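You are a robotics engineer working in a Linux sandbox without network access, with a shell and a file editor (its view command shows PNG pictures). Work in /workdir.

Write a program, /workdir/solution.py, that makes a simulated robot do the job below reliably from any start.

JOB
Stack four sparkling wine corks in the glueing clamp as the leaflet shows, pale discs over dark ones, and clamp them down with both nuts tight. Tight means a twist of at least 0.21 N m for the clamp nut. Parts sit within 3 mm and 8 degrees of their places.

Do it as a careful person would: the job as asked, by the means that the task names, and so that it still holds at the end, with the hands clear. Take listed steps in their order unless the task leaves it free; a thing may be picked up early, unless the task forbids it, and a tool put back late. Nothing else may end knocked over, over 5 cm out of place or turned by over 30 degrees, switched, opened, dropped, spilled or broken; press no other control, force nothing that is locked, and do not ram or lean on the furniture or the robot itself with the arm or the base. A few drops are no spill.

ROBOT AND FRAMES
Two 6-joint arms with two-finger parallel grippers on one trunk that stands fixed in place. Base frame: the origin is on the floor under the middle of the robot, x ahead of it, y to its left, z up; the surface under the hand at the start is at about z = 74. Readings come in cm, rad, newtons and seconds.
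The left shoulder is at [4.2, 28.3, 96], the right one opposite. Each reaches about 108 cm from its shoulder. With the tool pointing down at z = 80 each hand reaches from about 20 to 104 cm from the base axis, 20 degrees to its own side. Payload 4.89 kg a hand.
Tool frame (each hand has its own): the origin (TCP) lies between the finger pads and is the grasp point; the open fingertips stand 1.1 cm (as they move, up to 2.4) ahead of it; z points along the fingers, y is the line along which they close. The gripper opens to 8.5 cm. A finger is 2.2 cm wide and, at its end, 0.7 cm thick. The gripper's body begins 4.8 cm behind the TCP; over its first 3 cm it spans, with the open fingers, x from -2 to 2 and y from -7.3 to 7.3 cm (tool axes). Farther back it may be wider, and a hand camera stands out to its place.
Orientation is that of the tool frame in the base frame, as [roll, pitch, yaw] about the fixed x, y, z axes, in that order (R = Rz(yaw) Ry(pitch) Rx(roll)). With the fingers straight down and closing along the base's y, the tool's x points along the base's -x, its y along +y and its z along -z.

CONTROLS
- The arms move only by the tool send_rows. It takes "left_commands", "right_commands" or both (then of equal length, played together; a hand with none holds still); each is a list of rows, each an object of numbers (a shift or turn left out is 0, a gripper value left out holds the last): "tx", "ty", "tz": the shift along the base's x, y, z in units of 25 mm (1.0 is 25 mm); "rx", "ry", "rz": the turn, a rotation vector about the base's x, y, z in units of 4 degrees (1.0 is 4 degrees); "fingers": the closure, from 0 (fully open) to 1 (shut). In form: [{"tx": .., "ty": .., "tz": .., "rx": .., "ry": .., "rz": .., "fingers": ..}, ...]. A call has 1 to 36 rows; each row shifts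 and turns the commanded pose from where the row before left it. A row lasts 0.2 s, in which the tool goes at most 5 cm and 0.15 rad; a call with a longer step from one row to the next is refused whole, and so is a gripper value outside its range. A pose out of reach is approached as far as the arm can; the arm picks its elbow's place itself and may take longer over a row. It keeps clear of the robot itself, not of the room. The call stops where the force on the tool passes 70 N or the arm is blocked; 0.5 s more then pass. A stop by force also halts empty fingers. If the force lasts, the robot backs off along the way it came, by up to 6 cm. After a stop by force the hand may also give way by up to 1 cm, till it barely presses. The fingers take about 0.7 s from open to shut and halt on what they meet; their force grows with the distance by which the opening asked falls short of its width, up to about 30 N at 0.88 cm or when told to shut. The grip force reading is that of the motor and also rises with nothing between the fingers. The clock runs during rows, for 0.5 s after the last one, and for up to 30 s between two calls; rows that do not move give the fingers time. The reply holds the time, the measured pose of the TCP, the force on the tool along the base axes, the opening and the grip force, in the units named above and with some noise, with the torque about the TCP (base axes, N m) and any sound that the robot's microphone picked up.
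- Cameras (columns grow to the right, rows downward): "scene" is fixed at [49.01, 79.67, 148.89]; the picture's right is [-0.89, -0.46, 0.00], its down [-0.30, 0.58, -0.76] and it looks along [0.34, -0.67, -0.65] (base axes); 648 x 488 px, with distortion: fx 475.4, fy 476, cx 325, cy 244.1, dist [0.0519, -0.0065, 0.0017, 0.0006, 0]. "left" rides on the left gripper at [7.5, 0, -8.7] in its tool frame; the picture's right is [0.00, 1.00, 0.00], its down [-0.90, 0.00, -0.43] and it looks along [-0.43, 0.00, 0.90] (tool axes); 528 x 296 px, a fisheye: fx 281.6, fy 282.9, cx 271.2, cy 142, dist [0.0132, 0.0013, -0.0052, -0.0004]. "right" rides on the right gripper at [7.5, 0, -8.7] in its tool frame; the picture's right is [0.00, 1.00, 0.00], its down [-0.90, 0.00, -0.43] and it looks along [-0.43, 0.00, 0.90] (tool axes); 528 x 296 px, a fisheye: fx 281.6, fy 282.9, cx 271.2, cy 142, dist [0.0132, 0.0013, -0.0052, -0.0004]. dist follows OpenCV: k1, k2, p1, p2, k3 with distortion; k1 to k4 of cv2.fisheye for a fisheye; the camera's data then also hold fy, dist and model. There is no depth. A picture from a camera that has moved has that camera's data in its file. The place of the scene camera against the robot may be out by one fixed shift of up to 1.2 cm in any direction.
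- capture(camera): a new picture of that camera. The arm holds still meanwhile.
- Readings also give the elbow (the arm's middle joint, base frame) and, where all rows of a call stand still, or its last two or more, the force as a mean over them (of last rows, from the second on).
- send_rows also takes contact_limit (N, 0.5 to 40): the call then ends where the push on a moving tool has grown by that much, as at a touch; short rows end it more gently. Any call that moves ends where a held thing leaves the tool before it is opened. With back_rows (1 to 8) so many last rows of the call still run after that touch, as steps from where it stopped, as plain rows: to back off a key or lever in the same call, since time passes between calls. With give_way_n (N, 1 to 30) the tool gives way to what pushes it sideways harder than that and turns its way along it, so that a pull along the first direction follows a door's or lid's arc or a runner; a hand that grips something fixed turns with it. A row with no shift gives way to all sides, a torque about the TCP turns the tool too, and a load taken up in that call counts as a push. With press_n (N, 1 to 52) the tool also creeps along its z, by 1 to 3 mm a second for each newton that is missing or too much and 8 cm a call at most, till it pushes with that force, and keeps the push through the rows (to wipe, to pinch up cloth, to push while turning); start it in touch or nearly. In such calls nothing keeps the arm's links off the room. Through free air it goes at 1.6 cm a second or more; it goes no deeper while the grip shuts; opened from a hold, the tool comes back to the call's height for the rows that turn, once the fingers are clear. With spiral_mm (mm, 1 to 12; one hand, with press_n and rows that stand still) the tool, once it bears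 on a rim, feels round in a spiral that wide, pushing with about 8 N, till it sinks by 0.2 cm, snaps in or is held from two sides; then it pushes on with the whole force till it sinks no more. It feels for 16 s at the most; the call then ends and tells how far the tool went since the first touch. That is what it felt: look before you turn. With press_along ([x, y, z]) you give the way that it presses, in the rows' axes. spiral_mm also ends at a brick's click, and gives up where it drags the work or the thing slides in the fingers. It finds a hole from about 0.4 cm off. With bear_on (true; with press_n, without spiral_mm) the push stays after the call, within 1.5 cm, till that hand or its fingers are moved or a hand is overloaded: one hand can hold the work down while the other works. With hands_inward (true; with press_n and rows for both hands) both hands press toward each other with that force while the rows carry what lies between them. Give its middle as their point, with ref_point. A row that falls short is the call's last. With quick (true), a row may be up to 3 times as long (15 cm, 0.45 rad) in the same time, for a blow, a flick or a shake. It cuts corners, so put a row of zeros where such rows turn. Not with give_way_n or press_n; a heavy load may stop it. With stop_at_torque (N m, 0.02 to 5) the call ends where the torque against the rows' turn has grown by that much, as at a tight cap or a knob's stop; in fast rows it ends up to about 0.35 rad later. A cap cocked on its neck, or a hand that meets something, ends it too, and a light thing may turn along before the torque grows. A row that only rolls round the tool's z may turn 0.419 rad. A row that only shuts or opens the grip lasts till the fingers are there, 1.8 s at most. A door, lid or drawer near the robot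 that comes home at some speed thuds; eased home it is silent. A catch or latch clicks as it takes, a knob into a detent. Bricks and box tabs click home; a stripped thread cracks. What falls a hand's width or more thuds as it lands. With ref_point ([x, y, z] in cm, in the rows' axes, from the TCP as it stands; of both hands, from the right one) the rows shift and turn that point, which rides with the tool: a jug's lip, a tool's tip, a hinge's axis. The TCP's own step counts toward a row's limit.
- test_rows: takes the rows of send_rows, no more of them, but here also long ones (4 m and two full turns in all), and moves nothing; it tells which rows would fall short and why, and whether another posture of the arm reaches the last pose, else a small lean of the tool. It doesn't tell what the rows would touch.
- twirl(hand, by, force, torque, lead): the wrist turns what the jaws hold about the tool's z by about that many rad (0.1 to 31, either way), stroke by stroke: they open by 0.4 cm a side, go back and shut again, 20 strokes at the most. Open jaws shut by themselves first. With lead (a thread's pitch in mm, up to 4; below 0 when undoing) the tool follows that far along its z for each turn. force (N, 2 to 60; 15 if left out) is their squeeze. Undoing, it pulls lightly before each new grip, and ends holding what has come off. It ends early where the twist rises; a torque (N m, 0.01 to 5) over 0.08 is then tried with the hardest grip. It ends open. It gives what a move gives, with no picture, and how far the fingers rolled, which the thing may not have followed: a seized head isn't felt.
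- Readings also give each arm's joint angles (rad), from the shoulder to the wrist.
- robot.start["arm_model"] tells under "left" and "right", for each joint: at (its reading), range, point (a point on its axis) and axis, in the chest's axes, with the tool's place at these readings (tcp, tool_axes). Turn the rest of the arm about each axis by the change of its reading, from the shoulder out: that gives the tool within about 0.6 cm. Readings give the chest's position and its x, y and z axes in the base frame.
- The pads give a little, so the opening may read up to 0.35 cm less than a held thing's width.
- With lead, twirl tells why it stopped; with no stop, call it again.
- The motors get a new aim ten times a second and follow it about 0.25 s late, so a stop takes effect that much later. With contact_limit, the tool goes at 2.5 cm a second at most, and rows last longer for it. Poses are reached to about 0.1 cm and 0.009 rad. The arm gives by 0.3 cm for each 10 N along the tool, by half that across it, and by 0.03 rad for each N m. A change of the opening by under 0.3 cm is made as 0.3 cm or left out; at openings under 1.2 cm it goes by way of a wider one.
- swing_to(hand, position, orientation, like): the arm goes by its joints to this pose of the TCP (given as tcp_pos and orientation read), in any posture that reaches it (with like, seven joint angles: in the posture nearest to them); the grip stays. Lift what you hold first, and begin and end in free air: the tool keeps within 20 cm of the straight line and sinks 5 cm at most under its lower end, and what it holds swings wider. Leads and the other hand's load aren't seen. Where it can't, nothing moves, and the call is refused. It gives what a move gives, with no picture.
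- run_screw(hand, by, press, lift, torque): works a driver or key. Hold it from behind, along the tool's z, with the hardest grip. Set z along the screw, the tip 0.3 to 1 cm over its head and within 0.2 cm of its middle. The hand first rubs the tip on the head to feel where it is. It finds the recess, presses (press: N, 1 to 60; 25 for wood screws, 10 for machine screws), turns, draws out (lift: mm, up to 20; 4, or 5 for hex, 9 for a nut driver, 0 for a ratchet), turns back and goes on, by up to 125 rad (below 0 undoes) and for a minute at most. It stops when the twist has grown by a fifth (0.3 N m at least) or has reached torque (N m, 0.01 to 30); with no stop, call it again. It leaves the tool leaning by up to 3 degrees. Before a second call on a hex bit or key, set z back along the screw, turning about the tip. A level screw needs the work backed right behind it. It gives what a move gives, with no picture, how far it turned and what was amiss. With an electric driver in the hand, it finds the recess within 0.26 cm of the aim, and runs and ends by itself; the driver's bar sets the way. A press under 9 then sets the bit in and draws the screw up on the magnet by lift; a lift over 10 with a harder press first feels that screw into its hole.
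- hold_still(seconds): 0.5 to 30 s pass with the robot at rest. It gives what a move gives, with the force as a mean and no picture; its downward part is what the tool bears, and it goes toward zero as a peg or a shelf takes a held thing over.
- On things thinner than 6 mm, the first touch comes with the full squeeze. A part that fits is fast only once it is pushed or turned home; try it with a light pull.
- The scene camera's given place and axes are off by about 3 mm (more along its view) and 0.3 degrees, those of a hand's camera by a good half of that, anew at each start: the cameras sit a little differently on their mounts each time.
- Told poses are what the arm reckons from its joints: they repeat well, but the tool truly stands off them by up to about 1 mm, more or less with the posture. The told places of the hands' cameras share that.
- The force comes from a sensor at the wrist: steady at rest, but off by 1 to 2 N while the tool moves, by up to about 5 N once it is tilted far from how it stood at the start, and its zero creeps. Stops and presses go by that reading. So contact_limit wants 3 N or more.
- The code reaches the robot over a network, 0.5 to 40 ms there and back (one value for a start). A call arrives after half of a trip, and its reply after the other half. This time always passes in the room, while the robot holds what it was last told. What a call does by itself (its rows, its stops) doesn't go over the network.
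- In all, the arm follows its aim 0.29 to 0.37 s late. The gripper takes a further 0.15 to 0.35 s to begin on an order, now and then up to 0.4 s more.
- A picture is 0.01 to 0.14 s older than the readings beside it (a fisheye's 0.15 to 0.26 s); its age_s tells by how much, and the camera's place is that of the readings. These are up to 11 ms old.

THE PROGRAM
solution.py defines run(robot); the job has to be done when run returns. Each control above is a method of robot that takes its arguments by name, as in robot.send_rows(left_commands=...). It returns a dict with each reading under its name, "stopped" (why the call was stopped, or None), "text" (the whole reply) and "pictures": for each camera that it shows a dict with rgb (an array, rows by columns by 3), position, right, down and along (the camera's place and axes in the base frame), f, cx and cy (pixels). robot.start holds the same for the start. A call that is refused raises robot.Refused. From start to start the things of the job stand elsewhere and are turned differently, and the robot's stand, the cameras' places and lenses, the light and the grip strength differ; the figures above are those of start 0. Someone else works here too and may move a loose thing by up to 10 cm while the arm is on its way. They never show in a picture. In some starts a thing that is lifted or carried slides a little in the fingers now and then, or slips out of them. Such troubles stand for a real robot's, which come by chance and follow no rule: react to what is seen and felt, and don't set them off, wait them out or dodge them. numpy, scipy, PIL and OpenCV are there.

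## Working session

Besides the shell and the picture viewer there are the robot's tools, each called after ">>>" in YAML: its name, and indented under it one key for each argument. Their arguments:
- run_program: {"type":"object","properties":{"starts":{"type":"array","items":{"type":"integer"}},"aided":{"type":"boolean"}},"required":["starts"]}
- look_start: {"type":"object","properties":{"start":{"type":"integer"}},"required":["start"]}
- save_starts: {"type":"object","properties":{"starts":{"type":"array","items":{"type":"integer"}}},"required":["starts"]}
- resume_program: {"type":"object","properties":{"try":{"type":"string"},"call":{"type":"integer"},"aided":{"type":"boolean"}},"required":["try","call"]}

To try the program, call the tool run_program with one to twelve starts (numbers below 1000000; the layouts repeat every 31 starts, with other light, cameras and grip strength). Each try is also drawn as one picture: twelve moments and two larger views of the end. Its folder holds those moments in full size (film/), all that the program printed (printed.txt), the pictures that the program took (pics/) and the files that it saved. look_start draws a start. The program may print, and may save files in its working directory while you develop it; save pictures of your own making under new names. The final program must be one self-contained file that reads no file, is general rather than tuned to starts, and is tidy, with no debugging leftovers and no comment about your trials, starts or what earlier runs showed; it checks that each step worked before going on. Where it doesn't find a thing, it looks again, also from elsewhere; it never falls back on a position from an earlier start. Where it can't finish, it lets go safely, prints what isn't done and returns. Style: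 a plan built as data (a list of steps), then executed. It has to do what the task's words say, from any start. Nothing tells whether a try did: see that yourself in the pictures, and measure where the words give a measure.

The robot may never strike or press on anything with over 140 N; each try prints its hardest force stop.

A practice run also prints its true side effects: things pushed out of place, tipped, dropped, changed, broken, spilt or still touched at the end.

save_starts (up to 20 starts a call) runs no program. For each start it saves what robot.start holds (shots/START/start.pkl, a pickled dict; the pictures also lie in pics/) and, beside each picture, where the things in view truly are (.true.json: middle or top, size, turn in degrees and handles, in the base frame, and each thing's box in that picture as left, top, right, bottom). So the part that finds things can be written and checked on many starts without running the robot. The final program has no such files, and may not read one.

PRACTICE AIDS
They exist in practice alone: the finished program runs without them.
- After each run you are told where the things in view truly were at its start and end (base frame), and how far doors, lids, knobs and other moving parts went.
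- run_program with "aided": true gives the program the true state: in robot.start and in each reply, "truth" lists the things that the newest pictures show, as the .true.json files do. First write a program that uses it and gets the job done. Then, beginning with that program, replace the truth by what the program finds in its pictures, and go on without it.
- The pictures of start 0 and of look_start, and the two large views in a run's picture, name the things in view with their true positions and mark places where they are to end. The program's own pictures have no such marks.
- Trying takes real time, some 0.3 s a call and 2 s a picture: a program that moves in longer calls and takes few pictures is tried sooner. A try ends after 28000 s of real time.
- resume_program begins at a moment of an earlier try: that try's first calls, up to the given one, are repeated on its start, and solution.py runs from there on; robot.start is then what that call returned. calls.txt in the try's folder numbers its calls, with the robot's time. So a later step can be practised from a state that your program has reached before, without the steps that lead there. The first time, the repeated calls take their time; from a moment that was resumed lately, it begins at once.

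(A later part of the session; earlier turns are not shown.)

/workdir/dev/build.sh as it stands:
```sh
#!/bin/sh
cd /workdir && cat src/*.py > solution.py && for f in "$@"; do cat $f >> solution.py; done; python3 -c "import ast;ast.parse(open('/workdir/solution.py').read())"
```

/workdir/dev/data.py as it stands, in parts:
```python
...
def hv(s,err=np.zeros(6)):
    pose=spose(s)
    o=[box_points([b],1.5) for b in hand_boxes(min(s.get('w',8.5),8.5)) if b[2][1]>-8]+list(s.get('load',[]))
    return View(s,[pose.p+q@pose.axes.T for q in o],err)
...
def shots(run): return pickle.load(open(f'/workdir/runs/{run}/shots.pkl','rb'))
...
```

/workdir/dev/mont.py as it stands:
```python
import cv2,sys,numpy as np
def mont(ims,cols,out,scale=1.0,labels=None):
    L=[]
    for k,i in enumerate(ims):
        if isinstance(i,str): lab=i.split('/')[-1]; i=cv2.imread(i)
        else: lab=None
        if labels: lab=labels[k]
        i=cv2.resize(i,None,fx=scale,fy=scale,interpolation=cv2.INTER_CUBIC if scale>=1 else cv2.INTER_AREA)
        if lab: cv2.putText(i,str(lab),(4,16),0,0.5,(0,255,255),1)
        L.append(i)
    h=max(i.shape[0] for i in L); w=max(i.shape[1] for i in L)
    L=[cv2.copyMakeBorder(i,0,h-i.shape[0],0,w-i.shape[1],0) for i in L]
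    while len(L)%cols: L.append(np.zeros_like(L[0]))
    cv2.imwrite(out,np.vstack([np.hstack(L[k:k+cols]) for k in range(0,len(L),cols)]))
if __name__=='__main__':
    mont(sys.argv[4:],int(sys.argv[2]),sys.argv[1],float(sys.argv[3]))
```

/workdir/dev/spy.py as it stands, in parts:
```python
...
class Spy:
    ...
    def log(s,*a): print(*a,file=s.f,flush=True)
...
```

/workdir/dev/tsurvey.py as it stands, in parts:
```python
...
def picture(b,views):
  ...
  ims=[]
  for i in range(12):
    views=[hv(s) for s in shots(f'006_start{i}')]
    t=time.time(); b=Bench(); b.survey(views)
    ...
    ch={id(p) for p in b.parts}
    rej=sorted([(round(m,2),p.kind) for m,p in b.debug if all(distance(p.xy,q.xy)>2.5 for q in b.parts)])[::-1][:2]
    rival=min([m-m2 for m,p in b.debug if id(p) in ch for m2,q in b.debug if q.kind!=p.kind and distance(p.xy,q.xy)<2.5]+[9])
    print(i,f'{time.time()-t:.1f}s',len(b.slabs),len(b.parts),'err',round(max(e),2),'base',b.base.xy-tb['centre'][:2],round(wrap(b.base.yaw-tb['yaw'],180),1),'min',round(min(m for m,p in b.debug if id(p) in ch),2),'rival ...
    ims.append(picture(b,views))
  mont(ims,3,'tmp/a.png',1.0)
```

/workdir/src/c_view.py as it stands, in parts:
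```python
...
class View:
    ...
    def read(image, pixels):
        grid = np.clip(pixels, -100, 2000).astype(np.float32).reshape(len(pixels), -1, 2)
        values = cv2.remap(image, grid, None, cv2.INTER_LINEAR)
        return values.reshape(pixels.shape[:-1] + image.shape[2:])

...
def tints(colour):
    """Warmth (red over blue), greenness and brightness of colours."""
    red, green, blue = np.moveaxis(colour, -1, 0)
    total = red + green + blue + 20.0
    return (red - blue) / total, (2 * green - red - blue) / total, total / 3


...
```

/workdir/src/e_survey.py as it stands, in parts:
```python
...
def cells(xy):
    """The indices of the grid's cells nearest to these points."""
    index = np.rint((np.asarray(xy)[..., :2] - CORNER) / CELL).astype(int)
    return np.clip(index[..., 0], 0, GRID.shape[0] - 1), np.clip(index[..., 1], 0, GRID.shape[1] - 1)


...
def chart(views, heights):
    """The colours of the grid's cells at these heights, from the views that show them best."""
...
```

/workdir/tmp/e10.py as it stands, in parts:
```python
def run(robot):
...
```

>>> run_program:
  starts: [12,14,16,19,21,23,24,26,27,28,29,30]
  aided: true

```text
start 12: the program ran to its end; ended at 85 s after 47 calls; force stops 0; side effects: none; picture: runs/017_start12/film.png
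truly, at the start (base frame, cm): clamp base middle [82.0, 8.4, 79.5], turned 98.0 degrees; cork body middle [88.3, 32.1, 76.2], turned -94.0 degrees; dark cork disc middle [80.3, -14.0, 76.1], turned -93.0 degrees; pale cork disc middle [73.9, -13.7, 76.1], turned -93.0 degrees; press pad middle [94.3, -5.5, 75.2], turned -178.0 degrees; cork body middle [88.8, 39.3, 76.2], turned -94.0 degrees; dark cork disc middle [80.0, -19.6, 76.1], turned -93.0 degrees; pale cork disc middle [73.7, -19.3, 76.1], turned -93.0 degrees; press pad middle [66.8, -39.1, 75.2], turned -72.0 degrees; cork body middle [81.5, 32.6, 76.2], turned -94.0 degrees; dark cork disc middle [79.8, -25.2, 76.1], turned -93.0 degrees; pale cork disc middle [73.4, -24.9, 76.1], turned -93.0 degrees; press pad middle [97.7, -35.5, 75.2], turned -114.0 degrees; cork body middle [82.0, 39.8, 76.2], turned -94.0 degrees; dark cork disc middle [79.5, -30.8, 76.1], turned -93.0 degrees; pale cork disc middle [73.1, -30.5, 76.1], turned -93.0 degrees
truly, at the end (base frame, cm): clamp base middle [82.0, 8.4, 79.5], turned 98.0 degrees; cork body middle [88.3, 32.1, 76.2], turned -94.0 degrees; dark cork disc middle [80.3, -14.0, 76.1], turned -93.0 degrees; pale cork disc middle [73.9, -13.7, 76.1], turned -93.0 degrees; press pad middle [94.3, -5.5, 75.2], turned -178.0 degrees; cork body middle [88.8, 39.3, 76.2], turned -94.0 degrees; dark cork disc middle [80.0, -19.6, 76.1], turned -93.0 degrees; pale cork disc middle [73.7, -19.3, 76.1], turned -93.0 degrees; press pad middle [66.8, -39.1, 75.2], turned -72.0 degrees; cork body middle [81.5, 32.6, 76.2], turned -94.0 degrees; dark cork disc middle [79.8, -25.2, 76.1], turned -93.0 degrees; pale cork disc middle [73.4, -24.9, 76.1], turned -93.0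 degrees; press pad middle [97.7, -35.5, 75.2], turned -114.0 degrees; cork body middle [82.0, 39.8, 76.2], turned -94.0 degrees; dark cork disc middle [79.5, -30.8, 76.1], turned -93.0 degrees; pale cork disc middle [73.1, -30.5, 76.1], turned -93.0 degrees

start 14: the program ran to its end; ended at 84 s after 47 calls; force stops 0; side effects: none; picture: runs/017_start14/film.png
truly, at the start (base frame, cm): clamp base middle [81.0, 14.3, 79.5], turned -79.0 degrees; cork body middle [87.2, 38.0, 76.2], turned -103.0 degrees; dark cork disc middle [80.2, -12.7, 76.1], turned -91.0 degrees; pale cork disc middle [73.8, -12.6, 76.1], turned -91.0 degrees; press pad middle [65.8, 1.7, 75.2], turned 115.0 degrees; cork body middle [88.8, 45.1, 76.2], turned -103.0 degrees; dark cork disc middle [80.1, -18.3, 76.1], turned -91.0 degrees; pale cork disc middle [73.7, -18.2, 76.1], turned -91.0 degrees; press pad middle [66.9, -11.6, 75.2], turned 76.0 degrees; cork body middle [80.6, 39.6, 76.2], turned -103.0 degrees; dark cork disc middle [80.0, -23.9, 76.1], turned -91.0 degrees; pale cork disc middle [73.6, -23.8, 76.1], turned -91.0 degrees; press pad middle [64.2, -24.7, 75.2], turned -114.0 degrees; cork body middle [82.2, 46.6, 76.2], turned -103.0 degrees; dark cork disc middle [79.9, -29.5, 76.1], turned -91.0 degrees; pale cork disc middle [73.5, -29.4, 76.1], turned -91.0 degrees
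truly, at the end (base frame, cm): clamp base middle [81.0, 14.3, 79.5], turned -79.0 degrees; cork body middle [87.2, 38.0, 76.2], turned -103.0 degrees; dark cork disc middle [80.2, -12.7, 76.1], turned -91.0 degrees; pale cork disc middle [73.8, -12.6, 76.1], turned -91.0 degrees; press pad middle [65.8, 1.7, 75.2], turned 115.0 degrees; cork body middle [88.8, 45.1, 76.2], turned -103.0 degrees; dark cork disc middle [80.1, -18.3, 76.1], turned -91.0 degrees; pale cork disc middle [73.7, -18.2, 76.1], turned -91.0 degrees; press pad middle [66.9, -11.6, 75.2], turned 76.0 degrees; cork body middle [80.6, 39.6, 76.2], turned -103.0 degrees; dark cork disc middle [80.0, -23.9, 76.1], turned -91.0 degrees; pale cork disc middle [73.6, -23.8, 76.1], turned -91.0 degrees; press pad middle [64.2, -24.7, 75.2], turned -114.0 degrees; cork body middle [82.2, 46.6, 76.2], turned -103.0 degrees; dark cork disc middle [79.9, -29.5, 76.1], turned -91.0 degrees; pale cork disc middle [73.5, -29.4, 76.1], turned -91.0 degrees

start 16: the program ran to its end; ended at 84 s after 47 calls; force stops 0; side effects: none; picture: runs/017_start16/film.png
truly, at the start (base frame, cm): clamp base middle [96.9, 9.7, 79.5], turned 100.0 degrees; cork body middle [78.9, 38.7, 76.2], turned -74.0 degrees; dark cork disc middle [78.2, -13.6, 76.1], turned -81.0 degrees; pale cork disc middle [71.9, -14.6, 76.1], turned -81.0 degrees; press pad middle [78.7, 8.8, 75.2], turned -143.0 degrees; cork body middle [76.9, 45.6, 76.2], turned -74.0 degrees; dark cork disc middle [79.1, -19.1, 76.1], turned -81.0 degrees; pale cork disc middle [72.8, -20.1, 76.1], turned -81.0 degrees; press pad middle [91.4, -34.5, 75.2], turned 69.0 degrees; cork body middle [72.3, 36.9, 76.2],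 turned -74.0 degrees; dark cork disc middle [80.1, -24.6, 76.1], turned -81.0 degrees; pale cork disc middle [73.7, -25.7, 76.1], turned -81.0 degrees; press pad middle [92.4, -18.8, 75.2], turned -165.0 degrees; cork body middle [70.4, 43.8, 76.2], turned -74.0 degrees; dark cork disc middle [81.0, -30.1, 76.1], turned -81.0 degrees; pale cork disc middle [74.7, -31.2, 76.1], turned -81.0 degrees
truly, at the end (base frame, cm): clamp base middle [96.9, 9.7, 79.5], turned 100.0 degrees; cork body middle [78.9, 38.7, 76.2], turned -74.0 degrees; dark cork disc middle [78.2, -13.6, 76.1], turned -81.0 degrees; pale cork disc middle [71.9, -14.6, 76.1], turned -81.0 degrees; press pad middle [78.7, 8.8, 75.2], turned -143.0 degrees; cork body middle [76.9, 45.6, 76.2], turned -74.0 degrees; dark cork disc middle [79.1, -19.1, 76.1], turned -81.0 degrees; pale cork disc middle [72.8, -20.1, 76.1], turned -81.0 degrees; press pad middle [91.4, -34.5, 75.2], turned 69.0 degrees; cork body middle [72.3, 36.9, 76.2], turned -74.0 degrees; dark cork disc middle [80.1, -24.6, 76.1], turned -81.0 degrees; pale cork disc middle [73.7, -25.7, 76.1], turned -81.0 degrees; press pad middle [92.4, -18.8, 75.2], turned -165.0 degrees; cork body middle [70.4, 43.8, 76.2], turned -74.0 degrees; dark cork disc middle [81.0, -30.1, 76.1], turned -81.0 degrees; pale cork disc middle [74.7, -31.2, 76.1], turned -81.0 degrees

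start 19: the program ran to its end; ended at 85 s after 47 calls; force stops 0; side effects: none; picture: runs/017_start19/film.png
truly, at the start (base frame, cm): clamp base middle [92.3, 10.7, 79.5], turned -58.0 degrees; cork body middle [87.0, 42.4, 76.2], turned -71.0 degrees; dark cork disc middle [72.1, -14.3, 76.1], turned -75.0 degrees; pale cork disc middle [65.9, -15.9, 76.1], turned -75.0 degrees; press pad middle [77.4, 13.7, 75.2], turned 113.0 degrees; cork body middle [84.7, 49.3, 76.2], turned -71.0 degrees; dark cork disc middle [73.5, -19.7, 76.1], turned -75.0 degrees; pale cork disc middle [67.4, -21.3, 76.1], turned -75.0 degrees; press pad middle [91.8, -19.9, 75.2], turned -114.0 degrees; cork body middle [80.6, 40.3, 76.2], turned -71.0 degrees; dark cork disc middle [75.0, -25.1, 76.1], turned -75.0 degrees; pale cork disc middle [68.8, -26.8, 76.1], turned -75.0 degrees; press pad middle [96.7, -41.6, 75.2], turned -43.0 degrees; cork body middle [78.3, 47.1, 76.2], turned -71.0 degrees; dark cork disc middle [76.4, -30.5, 76.1], turned -75.0 degrees; pale cork disc middle [70.2, -32.2, 76.1], turned -75.0 degrees
truly, at the end (base frame, cm): clamp base middle [92.3, 10.7, 79.5], turned -58.0 degrees; cork body middle [87.0, 42.4, 76.2], turned -71.0 degrees; dark cork disc middle [72.1, -14.3, 76.1], turned -75.0 degrees; pale cork disc middle [65.9, -15.9, 76.1], turned -75.0 degrees; press pad middle [77.4, 13.7, 75.2], turned 113.0 degrees; cork body middle [84.7, 49.3, 76.2], turned -71.0 degrees; dark cork disc middle [73.5, -19.7, 76.1], turned -75.0 degrees; pale cork disc middle [67.4, -21.3, 76.1], turned -75.0 degrees; press pad middle [91.8, -19.9, 75.2], turned -114.0 degrees; cork body middle [80.6, 40.3, 76.2],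 turned -71.0 degrees; dark cork disc middle [75.0, -25.1, 76.1], turned -75.0 degrees; pale cork disc middle [68.8, -26.8, 76.1], turned -75.0 degrees; press pad middle [96.7, -41.6, 75.2], turned -43.0 degrees; cork body middle [78.3, 47.1, 76.2], turned -71.0 degrees; dark cork disc middle [76.4, -30.5, 76.1], turned -75.0 degrees; pale cork disc middle [70.2, -32.2, 76.1], turned -75.0 degrees

start 21: the program ran to its end; ended at 87 s after 47 calls; force stops 0; side effects: none; picture: runs/017_start21/film.png
truly, at the start (base frame, cm): clamp base middle [92.0, 15.0, 79.5], turned -92.0 degrees; cork body middle [83.6, 42.9, 76.2], turned -90.0 degrees; dark cork disc middle [77.4, -17.5, 76.1], turned -87.0 degrees; pale cork disc middle [71.0, -17.8, 76.1], turned -87.0 degrees; press pad middle [87.1, -31.7, 75.2], turned 28.0 degrees; cork body middle [83.5, 50.1, 76.2], turned -90.0 degrees; dark cork disc middle [77.6, -23.1, 76.1], turned -87.0 degrees; pale cork disc middle [71.2, -23.3, 76.1], turned -87.0 degrees; press pad middle [100.8, -4.0, 75.2], turned -30.0 degrees; cork body middle [76.8, 42.9, 76.2], turned -90.0 degrees; dark cork disc middle [77.9, -28.6, 76.1], turned -87.0 degrees; pale cork disc middle [71.5, -28.9, 76.1], turned -87.0 degrees; press pad middle [85.5, -4.9, 75.2], turned -74.0 degrees; cork body middle [76.7, 50.1, 76.2], turned -90.0 degrees; dark cork disc middle [78.1, -34.2, 76.1], turned -87.0 degrees; pale cork disc middle [71.8, -34.5, 76.1], turned -87.0 degrees
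truly, at the end (base frame, cm): clamp base middle [92.0, 15.0, 79.5], turned -92.0 degrees; cork body middle [83.6, 42.9, 76.2], turned -90.0 degrees; dark cork disc middle [77.4, -17.5, 76.1], turned -87.0 degrees; pale cork disc middle [71.0, -17.8, 76.1], turned -87.0 degrees; press pad middle [87.1, -31.7, 75.2], turned 28.0 degrees; cork body middle [83.5, 50.1, 76.2], turned -90.0 degrees; dark cork disc middle [77.6, -23.1, 76.1], turned -87.0 degrees; pale cork disc middle [71.2, -23.3, 76.1], turned -87.0 degrees; press pad middle [100.8, -4.0, 75.2], turned -30.0 degrees; cork body middle [76.8, 42.9, 76.2], turned -90.0 degrees; dark cork disc middle [77.9, -28.6, 76.1], turned -87.0 degrees; pale cork disc middle [71.5, -28.9, 76.1], turned -87.0 degrees; press pad middle [85.5, -4.9, 75.2], turned -74.0 degrees; cork body middle [76.7, 50.1, 76.2], turned -90.0 degrees; dark cork disc middle [78.1, -34.2, 76.1], turned -87.0 degrees; pale cork disc middle [71.8, -34.5, 76.1], turned -87.0 degrees

start 23: the program ran to its end; ended at 83 s after 47 calls; force stops 0; side effects: none; picture: runs/017_start23/film.png
truly, at the start (base frame, cm): clamp base middle [88.6, 14.1, 79.5], turned 142.0 degrees; cork body middle [83.4, 38.6, 76.2], turned -86.0 degrees; dark cork disc middle [79.3, -9.9, 76.1], turned -84.0 degrees; pale cork disc middle [72.9, -10.6, 76.1], turned -84.0 degrees; press pad middle [64.4, -21.7, 75.2], turned 172.0 degrees; cork body middle [82.9, 45.8, 76.2], turned -86.0 degrees; dark cork disc middle [79.9, -15.5, 76.1], turned -84.0 degrees; pale cork disc middle [73.5, -16.1, 76.1], turned -84.0 degrees; press pad middle [65.2, -32.6, 75.2], turned 171.0 degrees; cork body middle [76.6, 38.1, 76.2], turned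 -86.0 degrees; dark cork disc middle [80.4, -21.1, 76.1], turned -84.0 degrees; pale cork disc middle [74.1, -21.7, 76.1], turned -84.0 degrees; press pad middle [90.5, -21.0, 75.2], turned 178.0 degrees; cork body middle [76.1, 45.3, 76.2], turned -86.0 degrees; dark cork disc middle [81.0, -26.6, 76.1], turned -84.0 degrees; pale cork disc middle [74.6, -27.3, 76.1], turned -84.0 degrees
truly, at the end (base frame, cm): clamp base middle [88.6, 14.1, 79.5], turned 142.0 degrees; cork body middle [83.4, 38.6, 76.2], turned -86.0 degrees; dark cork disc middle [79.3, -9.9, 76.1], turned -84.0 degrees; pale cork disc middle [72.9, -10.6, 76.1], turned -84.0 degrees; press pad middle [64.4, -21.7, 75.2], turned 172.0 degrees; cork body middle [82.9, 45.8, 76.2], turned -86.0 degrees; dark cork disc middle [79.9, -15.5, 76.1], turned -84.0 degrees; pale cork disc middle [73.5, -16.1, 76.1], turned -84.0 degrees; press pad middle [65.2, -32.6, 75.2], turned 171.0 degrees; cork body middle [76.6, 38.1, 76.2], turned -86.0 degrees; dark cork disc middle [80.4, -21.1, 76.1], turned -84.0 degrees; pale cork disc middle [74.1, -21.7, 76.1], turned -84.0 degrees; press pad middle [90.5, -21.0, 75.2], turned 178.0 degrees; cork body middle [76.1, 45.3, 76.2], turned -86.0 degrees; dark cork disc middle [81.0, -26.6, 76.1], turned -84.0 degrees; pale cork disc middle [74.6, -27.3, 76.1], turned -84.0 degrees

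start 24: the program ran to its end; ended at 85 s after 47 calls; force stops 0; side effects: none; picture: runs/017_start24/film.png
truly, at the start (base frame, cm): clamp base middle [94.3, 8.4, 79.5], turned -75.0 degrees; cork body middle [89.1, 42.5, 76.2], turned -122.0 degrees; dark cork disc middle [80.5, -19.1, 76.1], turned -119.0 degrees; pale cork disc middle [74.9, -16.0, 76.1], turned -119.0 degrees; press pad middle [95.7, -20.5, 75.2], turned 47.0 degrees; cork body middle [92.9, 48.6, 76.2], turned -122.0 degrees; dark cork disc middle [77.8, -24.0, 76.1], turned -119.0 degrees; pale cork disc middle [72.2, -20.9, 76.1], turned -119.0 degrees; press pad middle [92.0, -43.7, 75.2], turned 107.0 degrees; cork body middle [83.3, 46.1, 76.2], turned -122.0 degrees; dark cork disc middle [75.1, -28.9, 76.1], turned -119.0 degrees; pale cork disc middle [69.5, -25.8, 76.1], turned -119.0 degrees; press pad middle [82.4, 0.2, 75.2], turned -175.0 degrees; cork body middle [87.1, 52.2, 76.2], turned -122.0 degrees; dark cork disc middle [72.4, -33.8, 76.1], turned -119.0 degrees; pale cork disc middle [66.8, -30.7, 76.1], turned -119.0 degrees
truly, at the end (base frame, cm): clamp base middle [94.3, 8.4, 79.5], turned -75.0 degrees; cork body middle [89.1, 42.5, 76.2], turned -122.0 degrees; dark cork disc middle [80.5, -19.1, 76.1], turned -119.0 degrees; pale cork disc middle [74.9, -16.0, 76.1], turned -119.0 degrees; press pad middle [95.7, -20.5, 75.2], turned 47.0 degrees; cork body middle [92.9, 48.6, 76.2], turned -122.0 degrees; dark cork disc middle [77.8, -24.0, 76.1], turned -119.0 degrees; pale cork disc middle [72.2, -20.9, 76.1], turned -119.0 degrees; press pad middle [92.0, -43.7, 75.2], turned 107.0 degrees; cork body middle [83.3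, 46.1, 76.2], turned -122.0 degrees; dark cork disc middle [75.1, -28.9, 76.1], turned -119.0 degrees; pale cork disc middle [69.5, -25.8, 76.1], turned -119.0 degrees; press pad middle [82.4, 0.2, 75.2], turned -175.0 degrees; cork body middle [87.1, 52.2, 76.2], turned -122.0 degrees; dark cork disc middle [72.4, -33.8, 76.1], turned -119.0 degrees; pale cork disc middle [66.8, -30.7, 76.1], turned -119.0 degrees

start 26: the program ran to its end; ended at 85 s after 47 calls; force stops 0; side effects: none; picture: runs/017_start26/film.png
truly, at the start (base frame, cm): clamp base middle [84.4, 12.0, 79.5], turned -90.0 degrees; cork body middle [89.3, 43.4, 76.2], turned -85.0 degrees; dark cork disc middle [76.2, -13.2, 76.1], turned -74.0 degrees; pale cork disc middle [70.0, -14.9, 76.1], turned -74.0 degrees; press pad middle [78.3, -41.3, 75.2], turned -30.0 degrees; cork body middle [88.7, 50.5, 76.2], turned -85.0 degrees; dark cork disc middle [77.7, -18.6, 76.1], turned -74.0 degrees; pale cork disc middle [71.5, -20.3, 76.1], turned -74.0 degrees; press pad middle [71.6, 7.4, 75.2], turned 45.0 degrees; cork body middle [82.5, 42.8, 76.2], turned -85.0 degrees; dark cork disc middle [79.2, -24.0, 76.1], turned -74.0 degrees; pale cork disc middle [73.0, -25.7, 76.1], turned -74.0 degrees; press pad middle [66.7, -3.9, 75.2], turned 90.0 degrees; cork body middle [81.9, 50.0, 76.2], turned -85.0 degrees; dark cork disc middle [80.7, -29.4, 76.1], turned -74.0 degrees; pale cork disc middle [74.5, -31.1, 76.1], turned -74.0 degrees
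truly, at the end (base frame, cm): clamp base middle [84.4, 12.0, 79.5], turned -90.0 degrees; cork body middle [89.3, 43.4, 76.2], turned -85.0 degrees; dark cork disc middle [76.2, -13.2, 76.1], turned -74.0 degrees; pale cork disc middle [70.0, -14.9, 76.1], turned -74.0 degrees; press pad middle [78.3, -41.3, 75.2], turned -30.0 degrees; cork body middle [88.7, 50.5, 76.2], turned -85.0 degrees; dark cork disc middle [77.7, -18.6, 76.1], turned -74.0 degrees; pale cork disc middle [71.5, -20.3, 76.1], turned -74.0 degrees; press pad middle [71.6, 7.4, 75.2], turned 45.0 degrees; cork body middle [82.5, 42.8, 76.2], turned -85.0 degrees; dark cork disc middle [79.2, -24.0, 76.1], turned -74.0 degrees; pale cork disc middle [73.0, -25.7, 76.1], turned -74.0 degrees; press pad middle [66.7, -3.9, 75.2], turned 90.0 degrees; cork body middle [81.9, 50.0, 76.2], turned -85.0 degrees; dark cork disc middle [80.7, -29.4, 76.1], turned -74.0 degrees; pale cork disc middle [74.5, -31.1, 76.1], turned -74.0 degrees

start 27: the program ran to its end; ended at 86 s after 47 calls; force stops 0; side effects: none; picture: runs/017_start27/film.png
truly, at the start (base frame, cm): clamp base middle [90.9, 5.6, 79.5], turned -85.0 degrees; cork body middle [75.5, 37.9, 76.2], turned -97.0 degrees; dark cork disc middle [78.3, -14.1, 76.1], turned -89.0 degrees; pale cork disc middle [71.9, -14.2, 76.1], turned -89.0 degrees; press pad middle [78.8, 1.8, 75.2], turned 105.0 degrees; cork body middle [76.5, 45.0, 76.2], turned -97.0 degrees; dark cork disc middle [78.4, -19.7, 76.1], turned -89.0 degrees; pale cork disc middle [72.0, -19.8, 76.1], turned -89.0 degrees; press pad middle [94.4, -36.2, 75.2], turned 30.0 degrees; cork body middle [68.8, 38.7, 76.2], turned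 -97.0 degrees; dark cork disc middle [78.5, -25.3, 76.1], turned -89.0 degrees; pale cork disc middle [72.1, -25.4, 76.1], turned -89.0 degrees; press pad middle [64.5, -9.7, 75.2], turned 148.0 degrees; cork body middle [69.7, 45.9, 76.2], turned -97.0 degrees; dark cork disc middle [78.6, -30.9, 76.1], turned -89.0 degrees; pale cork disc middle [72.2, -31.0, 76.1], turned -89.0 degrees
truly, at the end (base frame, cm): clamp base middle [90.9, 5.6, 79.5], turned -85.0 degrees; cork body middle [75.5, 37.9, 76.2], turned -97.0 degrees; dark cork disc middle [78.3, -14.1, 76.1], turned -89.0 degrees; pale cork disc middle [71.9, -14.2, 76.1], turned -89.0 degrees; press pad middle [78.8, 1.8, 75.2], turned 105.0 degrees; cork body middle [76.5, 45.0, 76.2], turned -97.0 degrees; dark cork disc middle [78.4, -19.7, 76.1], turned -89.0 degrees; pale cork disc middle [72.0, -19.8, 76.1], turned -89.0 degrees; press pad middle [94.4, -36.2, 75.2], turned 30.0 degrees; cork body middle [68.8, 38.7, 76.2], turned -97.0 degrees; dark cork disc middle [78.5, -25.3, 76.1], turned -89.0 degrees; pale cork disc middle [72.1, -25.4, 76.1], turned -89.0 degrees; press pad middle [64.5, -9.7, 75.2], turned 148.0 degrees; cork body middle [69.7, 45.9, 76.2], turned -97.0 degrees; dark cork disc middle [78.6, -30.9, 76.1], turned -89.0 degrees; pale cork disc middle [72.2, -31.0, 76.1], turned -89.0 degrees

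start 28: the program ran to its end; ended at 85 s after 47 calls; force stops 0; side effects: none; picture: runs/017_start28/film.png
truly, at the start (base frame, cm): clamp base middle [84.6, 19.4, 79.5], turned -179.0 degrees; cork body middle [79.8, 41.1, 76.2], turned -102.0 degrees; dark cork disc middle [87.6, -13.7, 76.1], turned -94.0 degrees; pale cork disc middle [81.2, -13.3, 76.1], turned -94.0 degrees; press pad middle [97.5, -35.4, 75.2], turned 130.0 degrees; cork body middle [81.3, 48.2, 76.2], turned -102.0 degrees; dark cork disc middle [87.2, -19.3, 76.1], turned -94.0 degrees; pale cork disc middle [80.8, -18.8, 76.1], turned -94.0 degrees; press pad middle [76.6, 3.3, 75.2], turned 169.0 degrees; cork body middle [73.1, 42.6, 76.2], turned -102.0 degrees; dark cork disc middle [86.8, -24.9, 76.1], turned -94.0 degrees; pale cork disc middle [80.4, -24.4, 76.1], turned -94.0 degrees; press pad middle [63.5, -22.5, 75.2], turned -58.0 degrees; cork body middle [74.7, 49.6, 76.2], turned -102.0 degrees; dark cork disc middle [86.4, -30.5, 76.1], turned -94.0 degrees; pale cork disc middle [80.0, -30.0, 76.1], turned -94.0 degrees
truly, at the end (base frame, cm): clamp base middle [84.6, 19.4, 79.5], turned -179.0 degrees; cork body middle [79.8, 41.1, 76.2], turned -102.0 degrees; dark cork disc middle [87.6, -13.7, 76.1], turned -94.0 degrees; pale cork disc middle [81.2, -13.3, 76.1], turned -94.0 degrees; press pad middle [97.5, -35.4, 75.2], turned 130.0 degrees; cork body middle [81.3, 48.2, 76.2], turned -102.0 degrees; dark cork disc middle [87.2, -19.3, 76.1], turned -94.0 degrees; pale cork disc middle [80.8, -18.8, 76.1], turned -94.0 degrees; press pad middle [76.6, 3.3, 75.2], turned 169.0 degrees; cork body middle [73.1, 42.6, 76.2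], turned -102.0 degrees; dark cork disc middle [86.8, -24.9, 76.1], turned -94.0 degrees; pale cork disc middle [80.4, -24.4, 76.1], turned -94.0 degrees; press pad middle [63.5, -22.5, 75.2], turned -58.0 degrees; cork body middle [74.7, 49.6, 76.2], turned -102.0 degrees; dark cork disc middle [86.4, -30.5, 76.1], turned -94.0 degrees; pale cork disc middle [80.0, -30.0, 76.1], turned -94.0 degrees

start 29: the program ran to its end; ended at 85 s after 47 calls; force stops 0; side effects: none; picture: runs/017_start29/film.png
truly, at the start (base frame, cm): clamp base middle [86.0, 20.4, 79.5], turned 170.0 degrees; cork body middle [75.3, 39.3, 76.2], turned -91.0 degrees; dark cork disc middle [80.7, -1.7, 76.1], turned -83.0 degrees; pale cork disc middle [74.4, -2.5, 76.1], turned -83.0 degrees; press pad middle [84.4, 7.2, 75.2], turned 166.0 degrees; cork body middle [75.4, 46.5, 76.2], turned -91.0 degrees; dark cork disc middle [81.4, -7.3, 76.1], turned -83.0 degrees; pale cork disc middle [75.1, -8.1, 76.1], turned -83.0 degrees; press pad middle [91.2, -0.4, 75.2], turned 162.0 degrees; cork body middle [68.5, 39.5, 76.2], turned -91.0 degrees; dark cork disc middle [82.1, -12.8, 76.1], turned -83.0 degrees; pale cork disc middle [75.7, -13.6, 76.1], turned -83.0 degrees; press pad middle [91.7, -27.1, 75.2], turned -125.0 degrees; cork body middle [68.6, 46.7, 76.2], turned -91.0 degrees; dark cork disc middle [82.8, -18.4, 76.1], turned -83.0 degrees; pale cork disc middle [76.4, -19.2, 76.1], turned -83.0 degrees
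truly, at the end (base frame, cm): clamp base middle [86.0, 20.4, 79.5], turned 170.0 degrees; cork body middle [75.3, 39.3, 76.2], turned -91.0 degrees; dark cork disc middle [80.7, -1.7, 76.1], turned -83.0 degrees; pale cork disc middle [74.4, -2.5, 76.1], turned -83.0 degrees; press pad middle [84.4, 7.2, 75.2], turned 166.0 degrees; cork body middle [75.4, 46.5, 76.2], turned -91.0 degrees; dark cork disc middle [81.4, -7.3, 76.1], turned -83.0 degrees; pale cork disc middle [75.1, -8.1, 76.1], turned -83.0 degrees; press pad middle [91.2, -0.4, 75.2], turned 162.0 degrees; cork body middle [68.5, 39.5, 76.2], turned -91.0 degrees; dark cork disc middle [82.1, -12.8, 76.1], turned -83.0 degrees; pale cork disc middle [75.7, -13.6, 76.1], turned -83.0 degrees; press pad middle [91.7, -27.1, 75.2], turned -125.0 degrees; cork body middle [68.6, 46.7, 76.2], turned -91.0 degrees; dark cork disc middle [82.8, -18.4, 76.1], turned -83.0 degrees; pale cork disc middle [76.4, -19.2, 76.1], turned -83.0 degrees

start 30: the program ran to its end; ended at 84 s after 47 calls; force stops 0; side effects: none; picture: runs/017_start30/film.png
truly, at the start (base frame, cm): clamp base middle [84.9, 21.7, 79.5], turned 179.0 degrees; cork body middle [77.4, 39.9, 76.2], turned -96.0 degrees; dark cork disc middle [78.2, -13.6, 76.1], turned -90.0 degrees; pale cork disc middle [71.8, -13.6, 76.1], turned -90.0 degrees; press pad middle [69.1, -42.0, 75.2], turned -126.0 degrees; cork body middle [78.2, 47.1, 76.2], turned -96.0 degrees; dark cork disc middle [78.2, -19.2, 76.1], turned -90.0 degrees; pale cork disc middle [71.8, -19.2, 76.1], turned -90.0 degrees; press pad middle [81.5, -41.3, 75.2], turned 72.0 degrees; cork body middle [70.6, 40.7, 76.2], turned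 -96.0 degrees; dark cork disc middle [78.2, -24.8, 76.1], turned -90.0 degrees; pale cork disc middle [71.8, -24.8, 76.1], turned -90.0 degrees; press pad middle [66.7, -2.7, 75.2], turned 26.0 degrees; cork body middle [71.4, 47.8, 76.2], turned -96.0 degrees; dark cork disc middle [78.2, -30.4, 76.1], turned -90.0 degrees; pale cork disc middle [71.8, -30.4, 76.1], turned -90.0 degrees
truly, at the end (base frame, cm): clamp base middle [84.9, 21.7, 79.5], turned 179.0 degrees; cork body middle [77.4, 39.9, 76.2], turned -96.0 degrees; dark cork disc middle [78.2, -13.6, 76.1], turned -90.0 degrees; pale cork disc middle [71.8, -13.6, 76.1], turned -90.0 degrees; press pad middle [69.1, -42.0, 75.2], turned -126.0 degrees; cork body middle [78.2, 47.1, 76.2], turned -96.0 degrees; dark cork disc middle [78.2, -19.2, 76.1], turned -90.0 degrees; pale cork disc middle [71.8, -19.2, 76.1], turned -90.0 degrees; press pad middle [81.5, -41.3, 75.2], turned 72.0 degrees; cork body middle [70.6, 40.7, 76.2], turned -96.0 degrees; dark cork disc middle [78.2, -24.8, 76.1], turned -90.0 degrees; pale cork disc middle [71.8, -24.8, 76.1], turned -90.0 degrees; press pad middle [66.7, -2.7, 75.2], turned 26.0 degrees; cork body middle [71.4, 47.8, 76.2], turned -96.0 degrees; dark cork disc middle [78.2, -30.4, 76.1], turned -90.0 degrees; pale cork disc middle [71.8, -30.4, 76.1], turned -90.0 degrees
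```

```bash
cd /workdir && sh dev/build.sh
python3 - <<'EOF'
s=open('/workdir/dev/tsurvey.py').read()
s=s.replace("for i in range(12):\n    views=[hv(s) for s in shots(f'006_start{i}')]","for run in sys.argv[1:]:\n    i=int(run.split('start')[1])%31; views=[hv(s) for s in shots(run)[:6]]")
s=s.replace("(round(m,2),p.kind)","(round(float(m),2),p.kind)")
s=s.replace("    ims.append(picture(b,views))","    ims.append(picture(b,views)); pickle.dump(b,open(f'tmp/bench{i}.pkl','wb'))")
open('/workdir/dev/tsurvey.py','w').write(s)
EOF
python3 dev/tsurvey.py $(cd runs; ls -d 017*)
```

```text
12 10.8s 4 18 err 0.31 base [0.31 0.06] -0.3 min 0.78 rival 0.0 [(0.44, 'pale disc'), (0.41, 'pale disc')] [ 60.25 -48.75 106.75  68.75]
14 10.7s 4 18 err 0.44 base [ 0.05 -0.17] -0.3 min 0.68 rival 0.0 [(0.68, 'pad'), (0.67, 'pad')] [ 60.25 -49.75 110.5   68.75]
16 10.6s 4 18 err 6.78 base [-0.01  0.04] -0.3 min 0.39 rival -0.15 [(0.65, 'pad'), (0.59, 'dark disc')] [ 60.25 -49.25 111.5   68.75]
19 10.8s 4 18 err 5.71 base [ 0.48 -0.27] -0.3 min 0.53 rival -0.28 [(0.81, 'dark disc'), (0.65, 'pad')] [ 60.25 -49.5  112.    69.  ]
21 10.9s 4 17 err 1.72 base [ 0.19 -0.02] 0.4 min 0.69 rival 0.0 [(0.86, 'pale disc'), (0.75, 'pad')] [ 60.25 -48.75 110.75  68.75]
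23 11.6s 4 18 err 11.33 base [ 0.04 -0.06] 0.2 min 0.65 rival -0.07 [(0.81, 'pale disc'), (0.52, 'pad')] [ 60.25 -49.5  108.75  68.5 ]
24 10.5s 4 18 err 0.33 base [-0.08  0.02] -0.1 min 0.72 rival 0.03 [(0.45, 'pale disc'), (0.45, 'dark disc')] [ 60.   -49.   111.    68.75]
26 10.6s 4 18 err 0.45 base [ 0.38 -0.09] 0.5 min 0.71 rival -0.09 [(0.52, 'dark disc'), (0.42, 'body')] [ 60.5  -48.75 107.75  68.75]
27 9.7s 4 18 err 1.4 base [0.01 0.17] 0.3 min 0.69 rival 0.06 [(0.47, 'dark disc'), (0.43, 'pale disc')] [ 60.25 -49.25 106.75  68.75]
28 10.0s 4 18 err 1.61 base [-0.   -0.03] 0.1 min 0.68 rival 0.0 [(0.68, 'pale disc'), (0.68, 'dark disc')] [ 60.25 -49.   106.75  68.75]
29 10.5s 4 18 err 1.4 base [0.11 0.13] 0.2 min 0.38 rival -0.31 [(0.64, 'pad'), (0.63, 'pad')] [ 60.25 -49.25 111.25  69.  ]
30 10.4s 4 18 err 12.72 base [0.29 0.15] 0.1 min 0.63 rival 0.0 [(0.67, 'pale disc'), (0.63, 'pad')] [ 60.25 -49.5  112.    69.  ]
```

View /workdir/tmp/a.png

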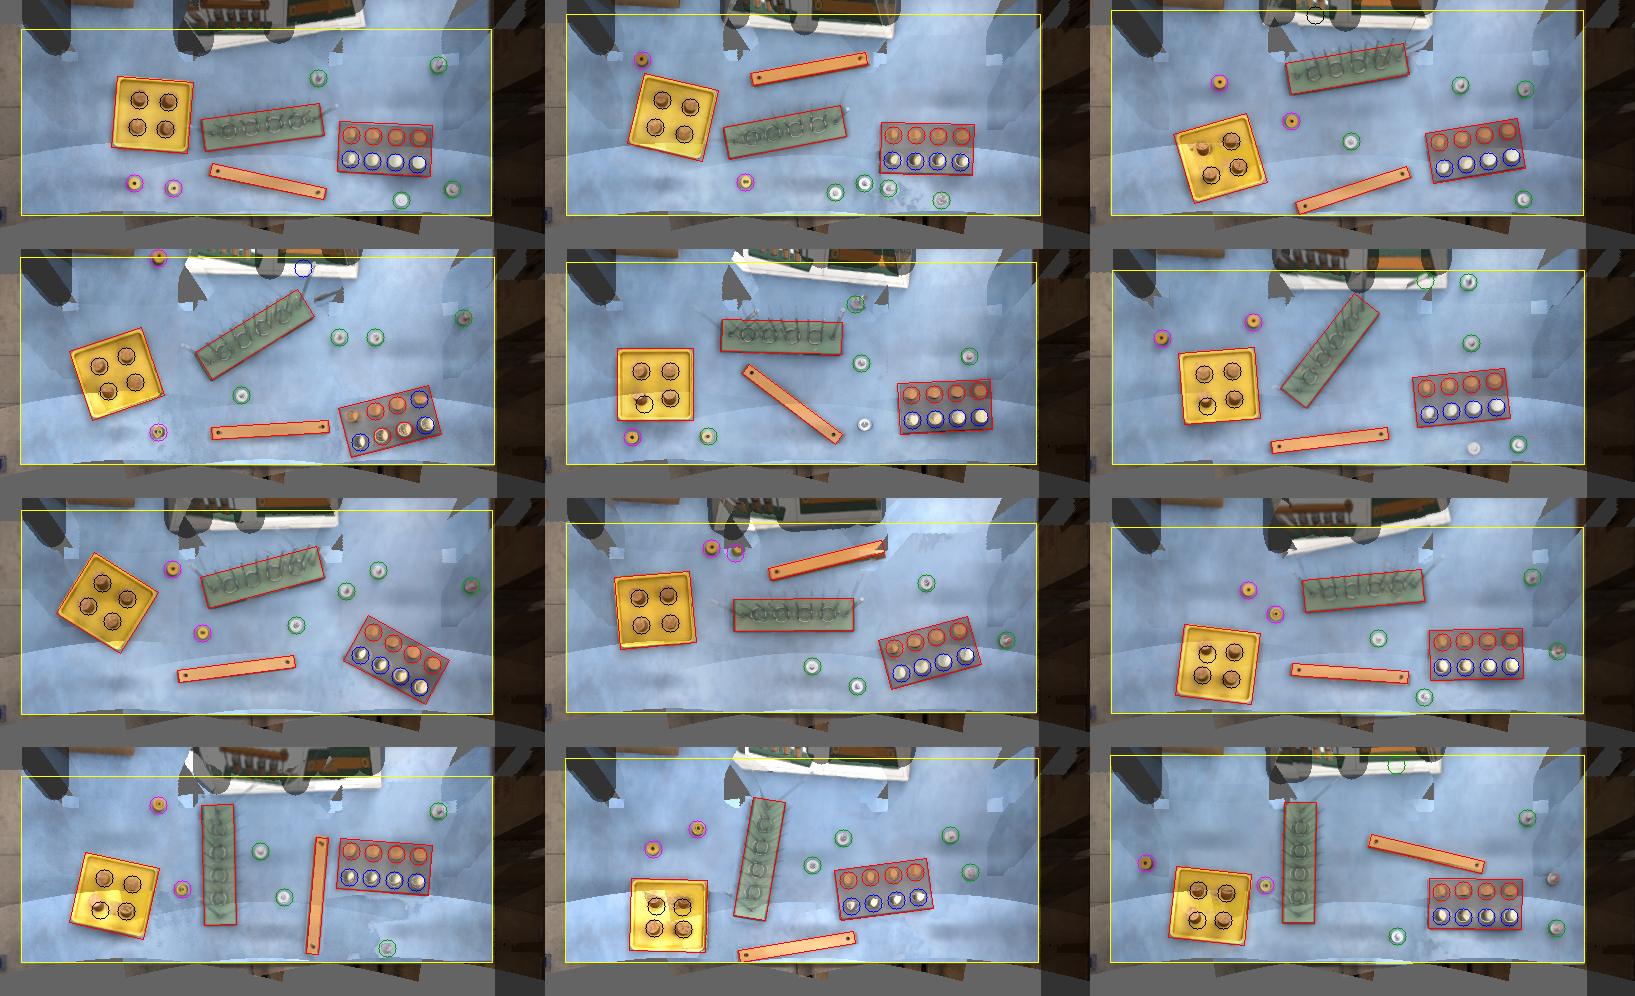

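```bash
cd /workdir && cat > tmp/t.py <<'EOF'
import sys; sys.path.insert(0,'dev')
from data import *
ims=[]
for run in('017_start19','017_start28','017_start30'):
    S=shots(run)[:6]; views=[hv(s) for s in S]
    c=chart(views,74.8); w,g,l=tints(c)
    print(run,np.median(w[w<-.04]),[ (x,round(float(w[cells([x,10])]),3)) for x in range(100,114)])
    ims+=[np.clip(views[k].rgb,0,255).astype('u1')[::-1,::-1,::-1] for k in(1,2,4)]
mont(ims,3,'tmp/a.png',1.0)
EOF
python3 tmp/t.py
```

```text
017_start19 -0.09906408 [(100, -0.101), (101, -0.107), (102, -0.113), (103, -0.114), (104, -0.11), (105, -0.109), (106, -0.106), (107, -0.11), (108, 0.009), (109, 0.01), (110, -0.032), (111, -0.049), (112, -0.002), (113, 0.009)]
017_start28 -0.10454233 [(100, -0.11), (101, -0.109), (102, -0.115), (103, 0.001), (104, 0.005), (105, 0.004), (106, -0.027), (107, -0.047), (108, 0.018), (109, 0.001), (110, 0.0), (111, 0.003), (112, 0.214), (113, 0.303)]
017_start30 -0.09895261 [(100, -0.101), (101, -0.102), (102, -0.107), (103, -0.109), (104, -0.108), (105, -0.105), (106, -0.1), (107, -0.031), (108, 0.012), (109, 0.006), (110, 0.002), (111, 0.0), (112, -0.001), (113, -0.002)]
```

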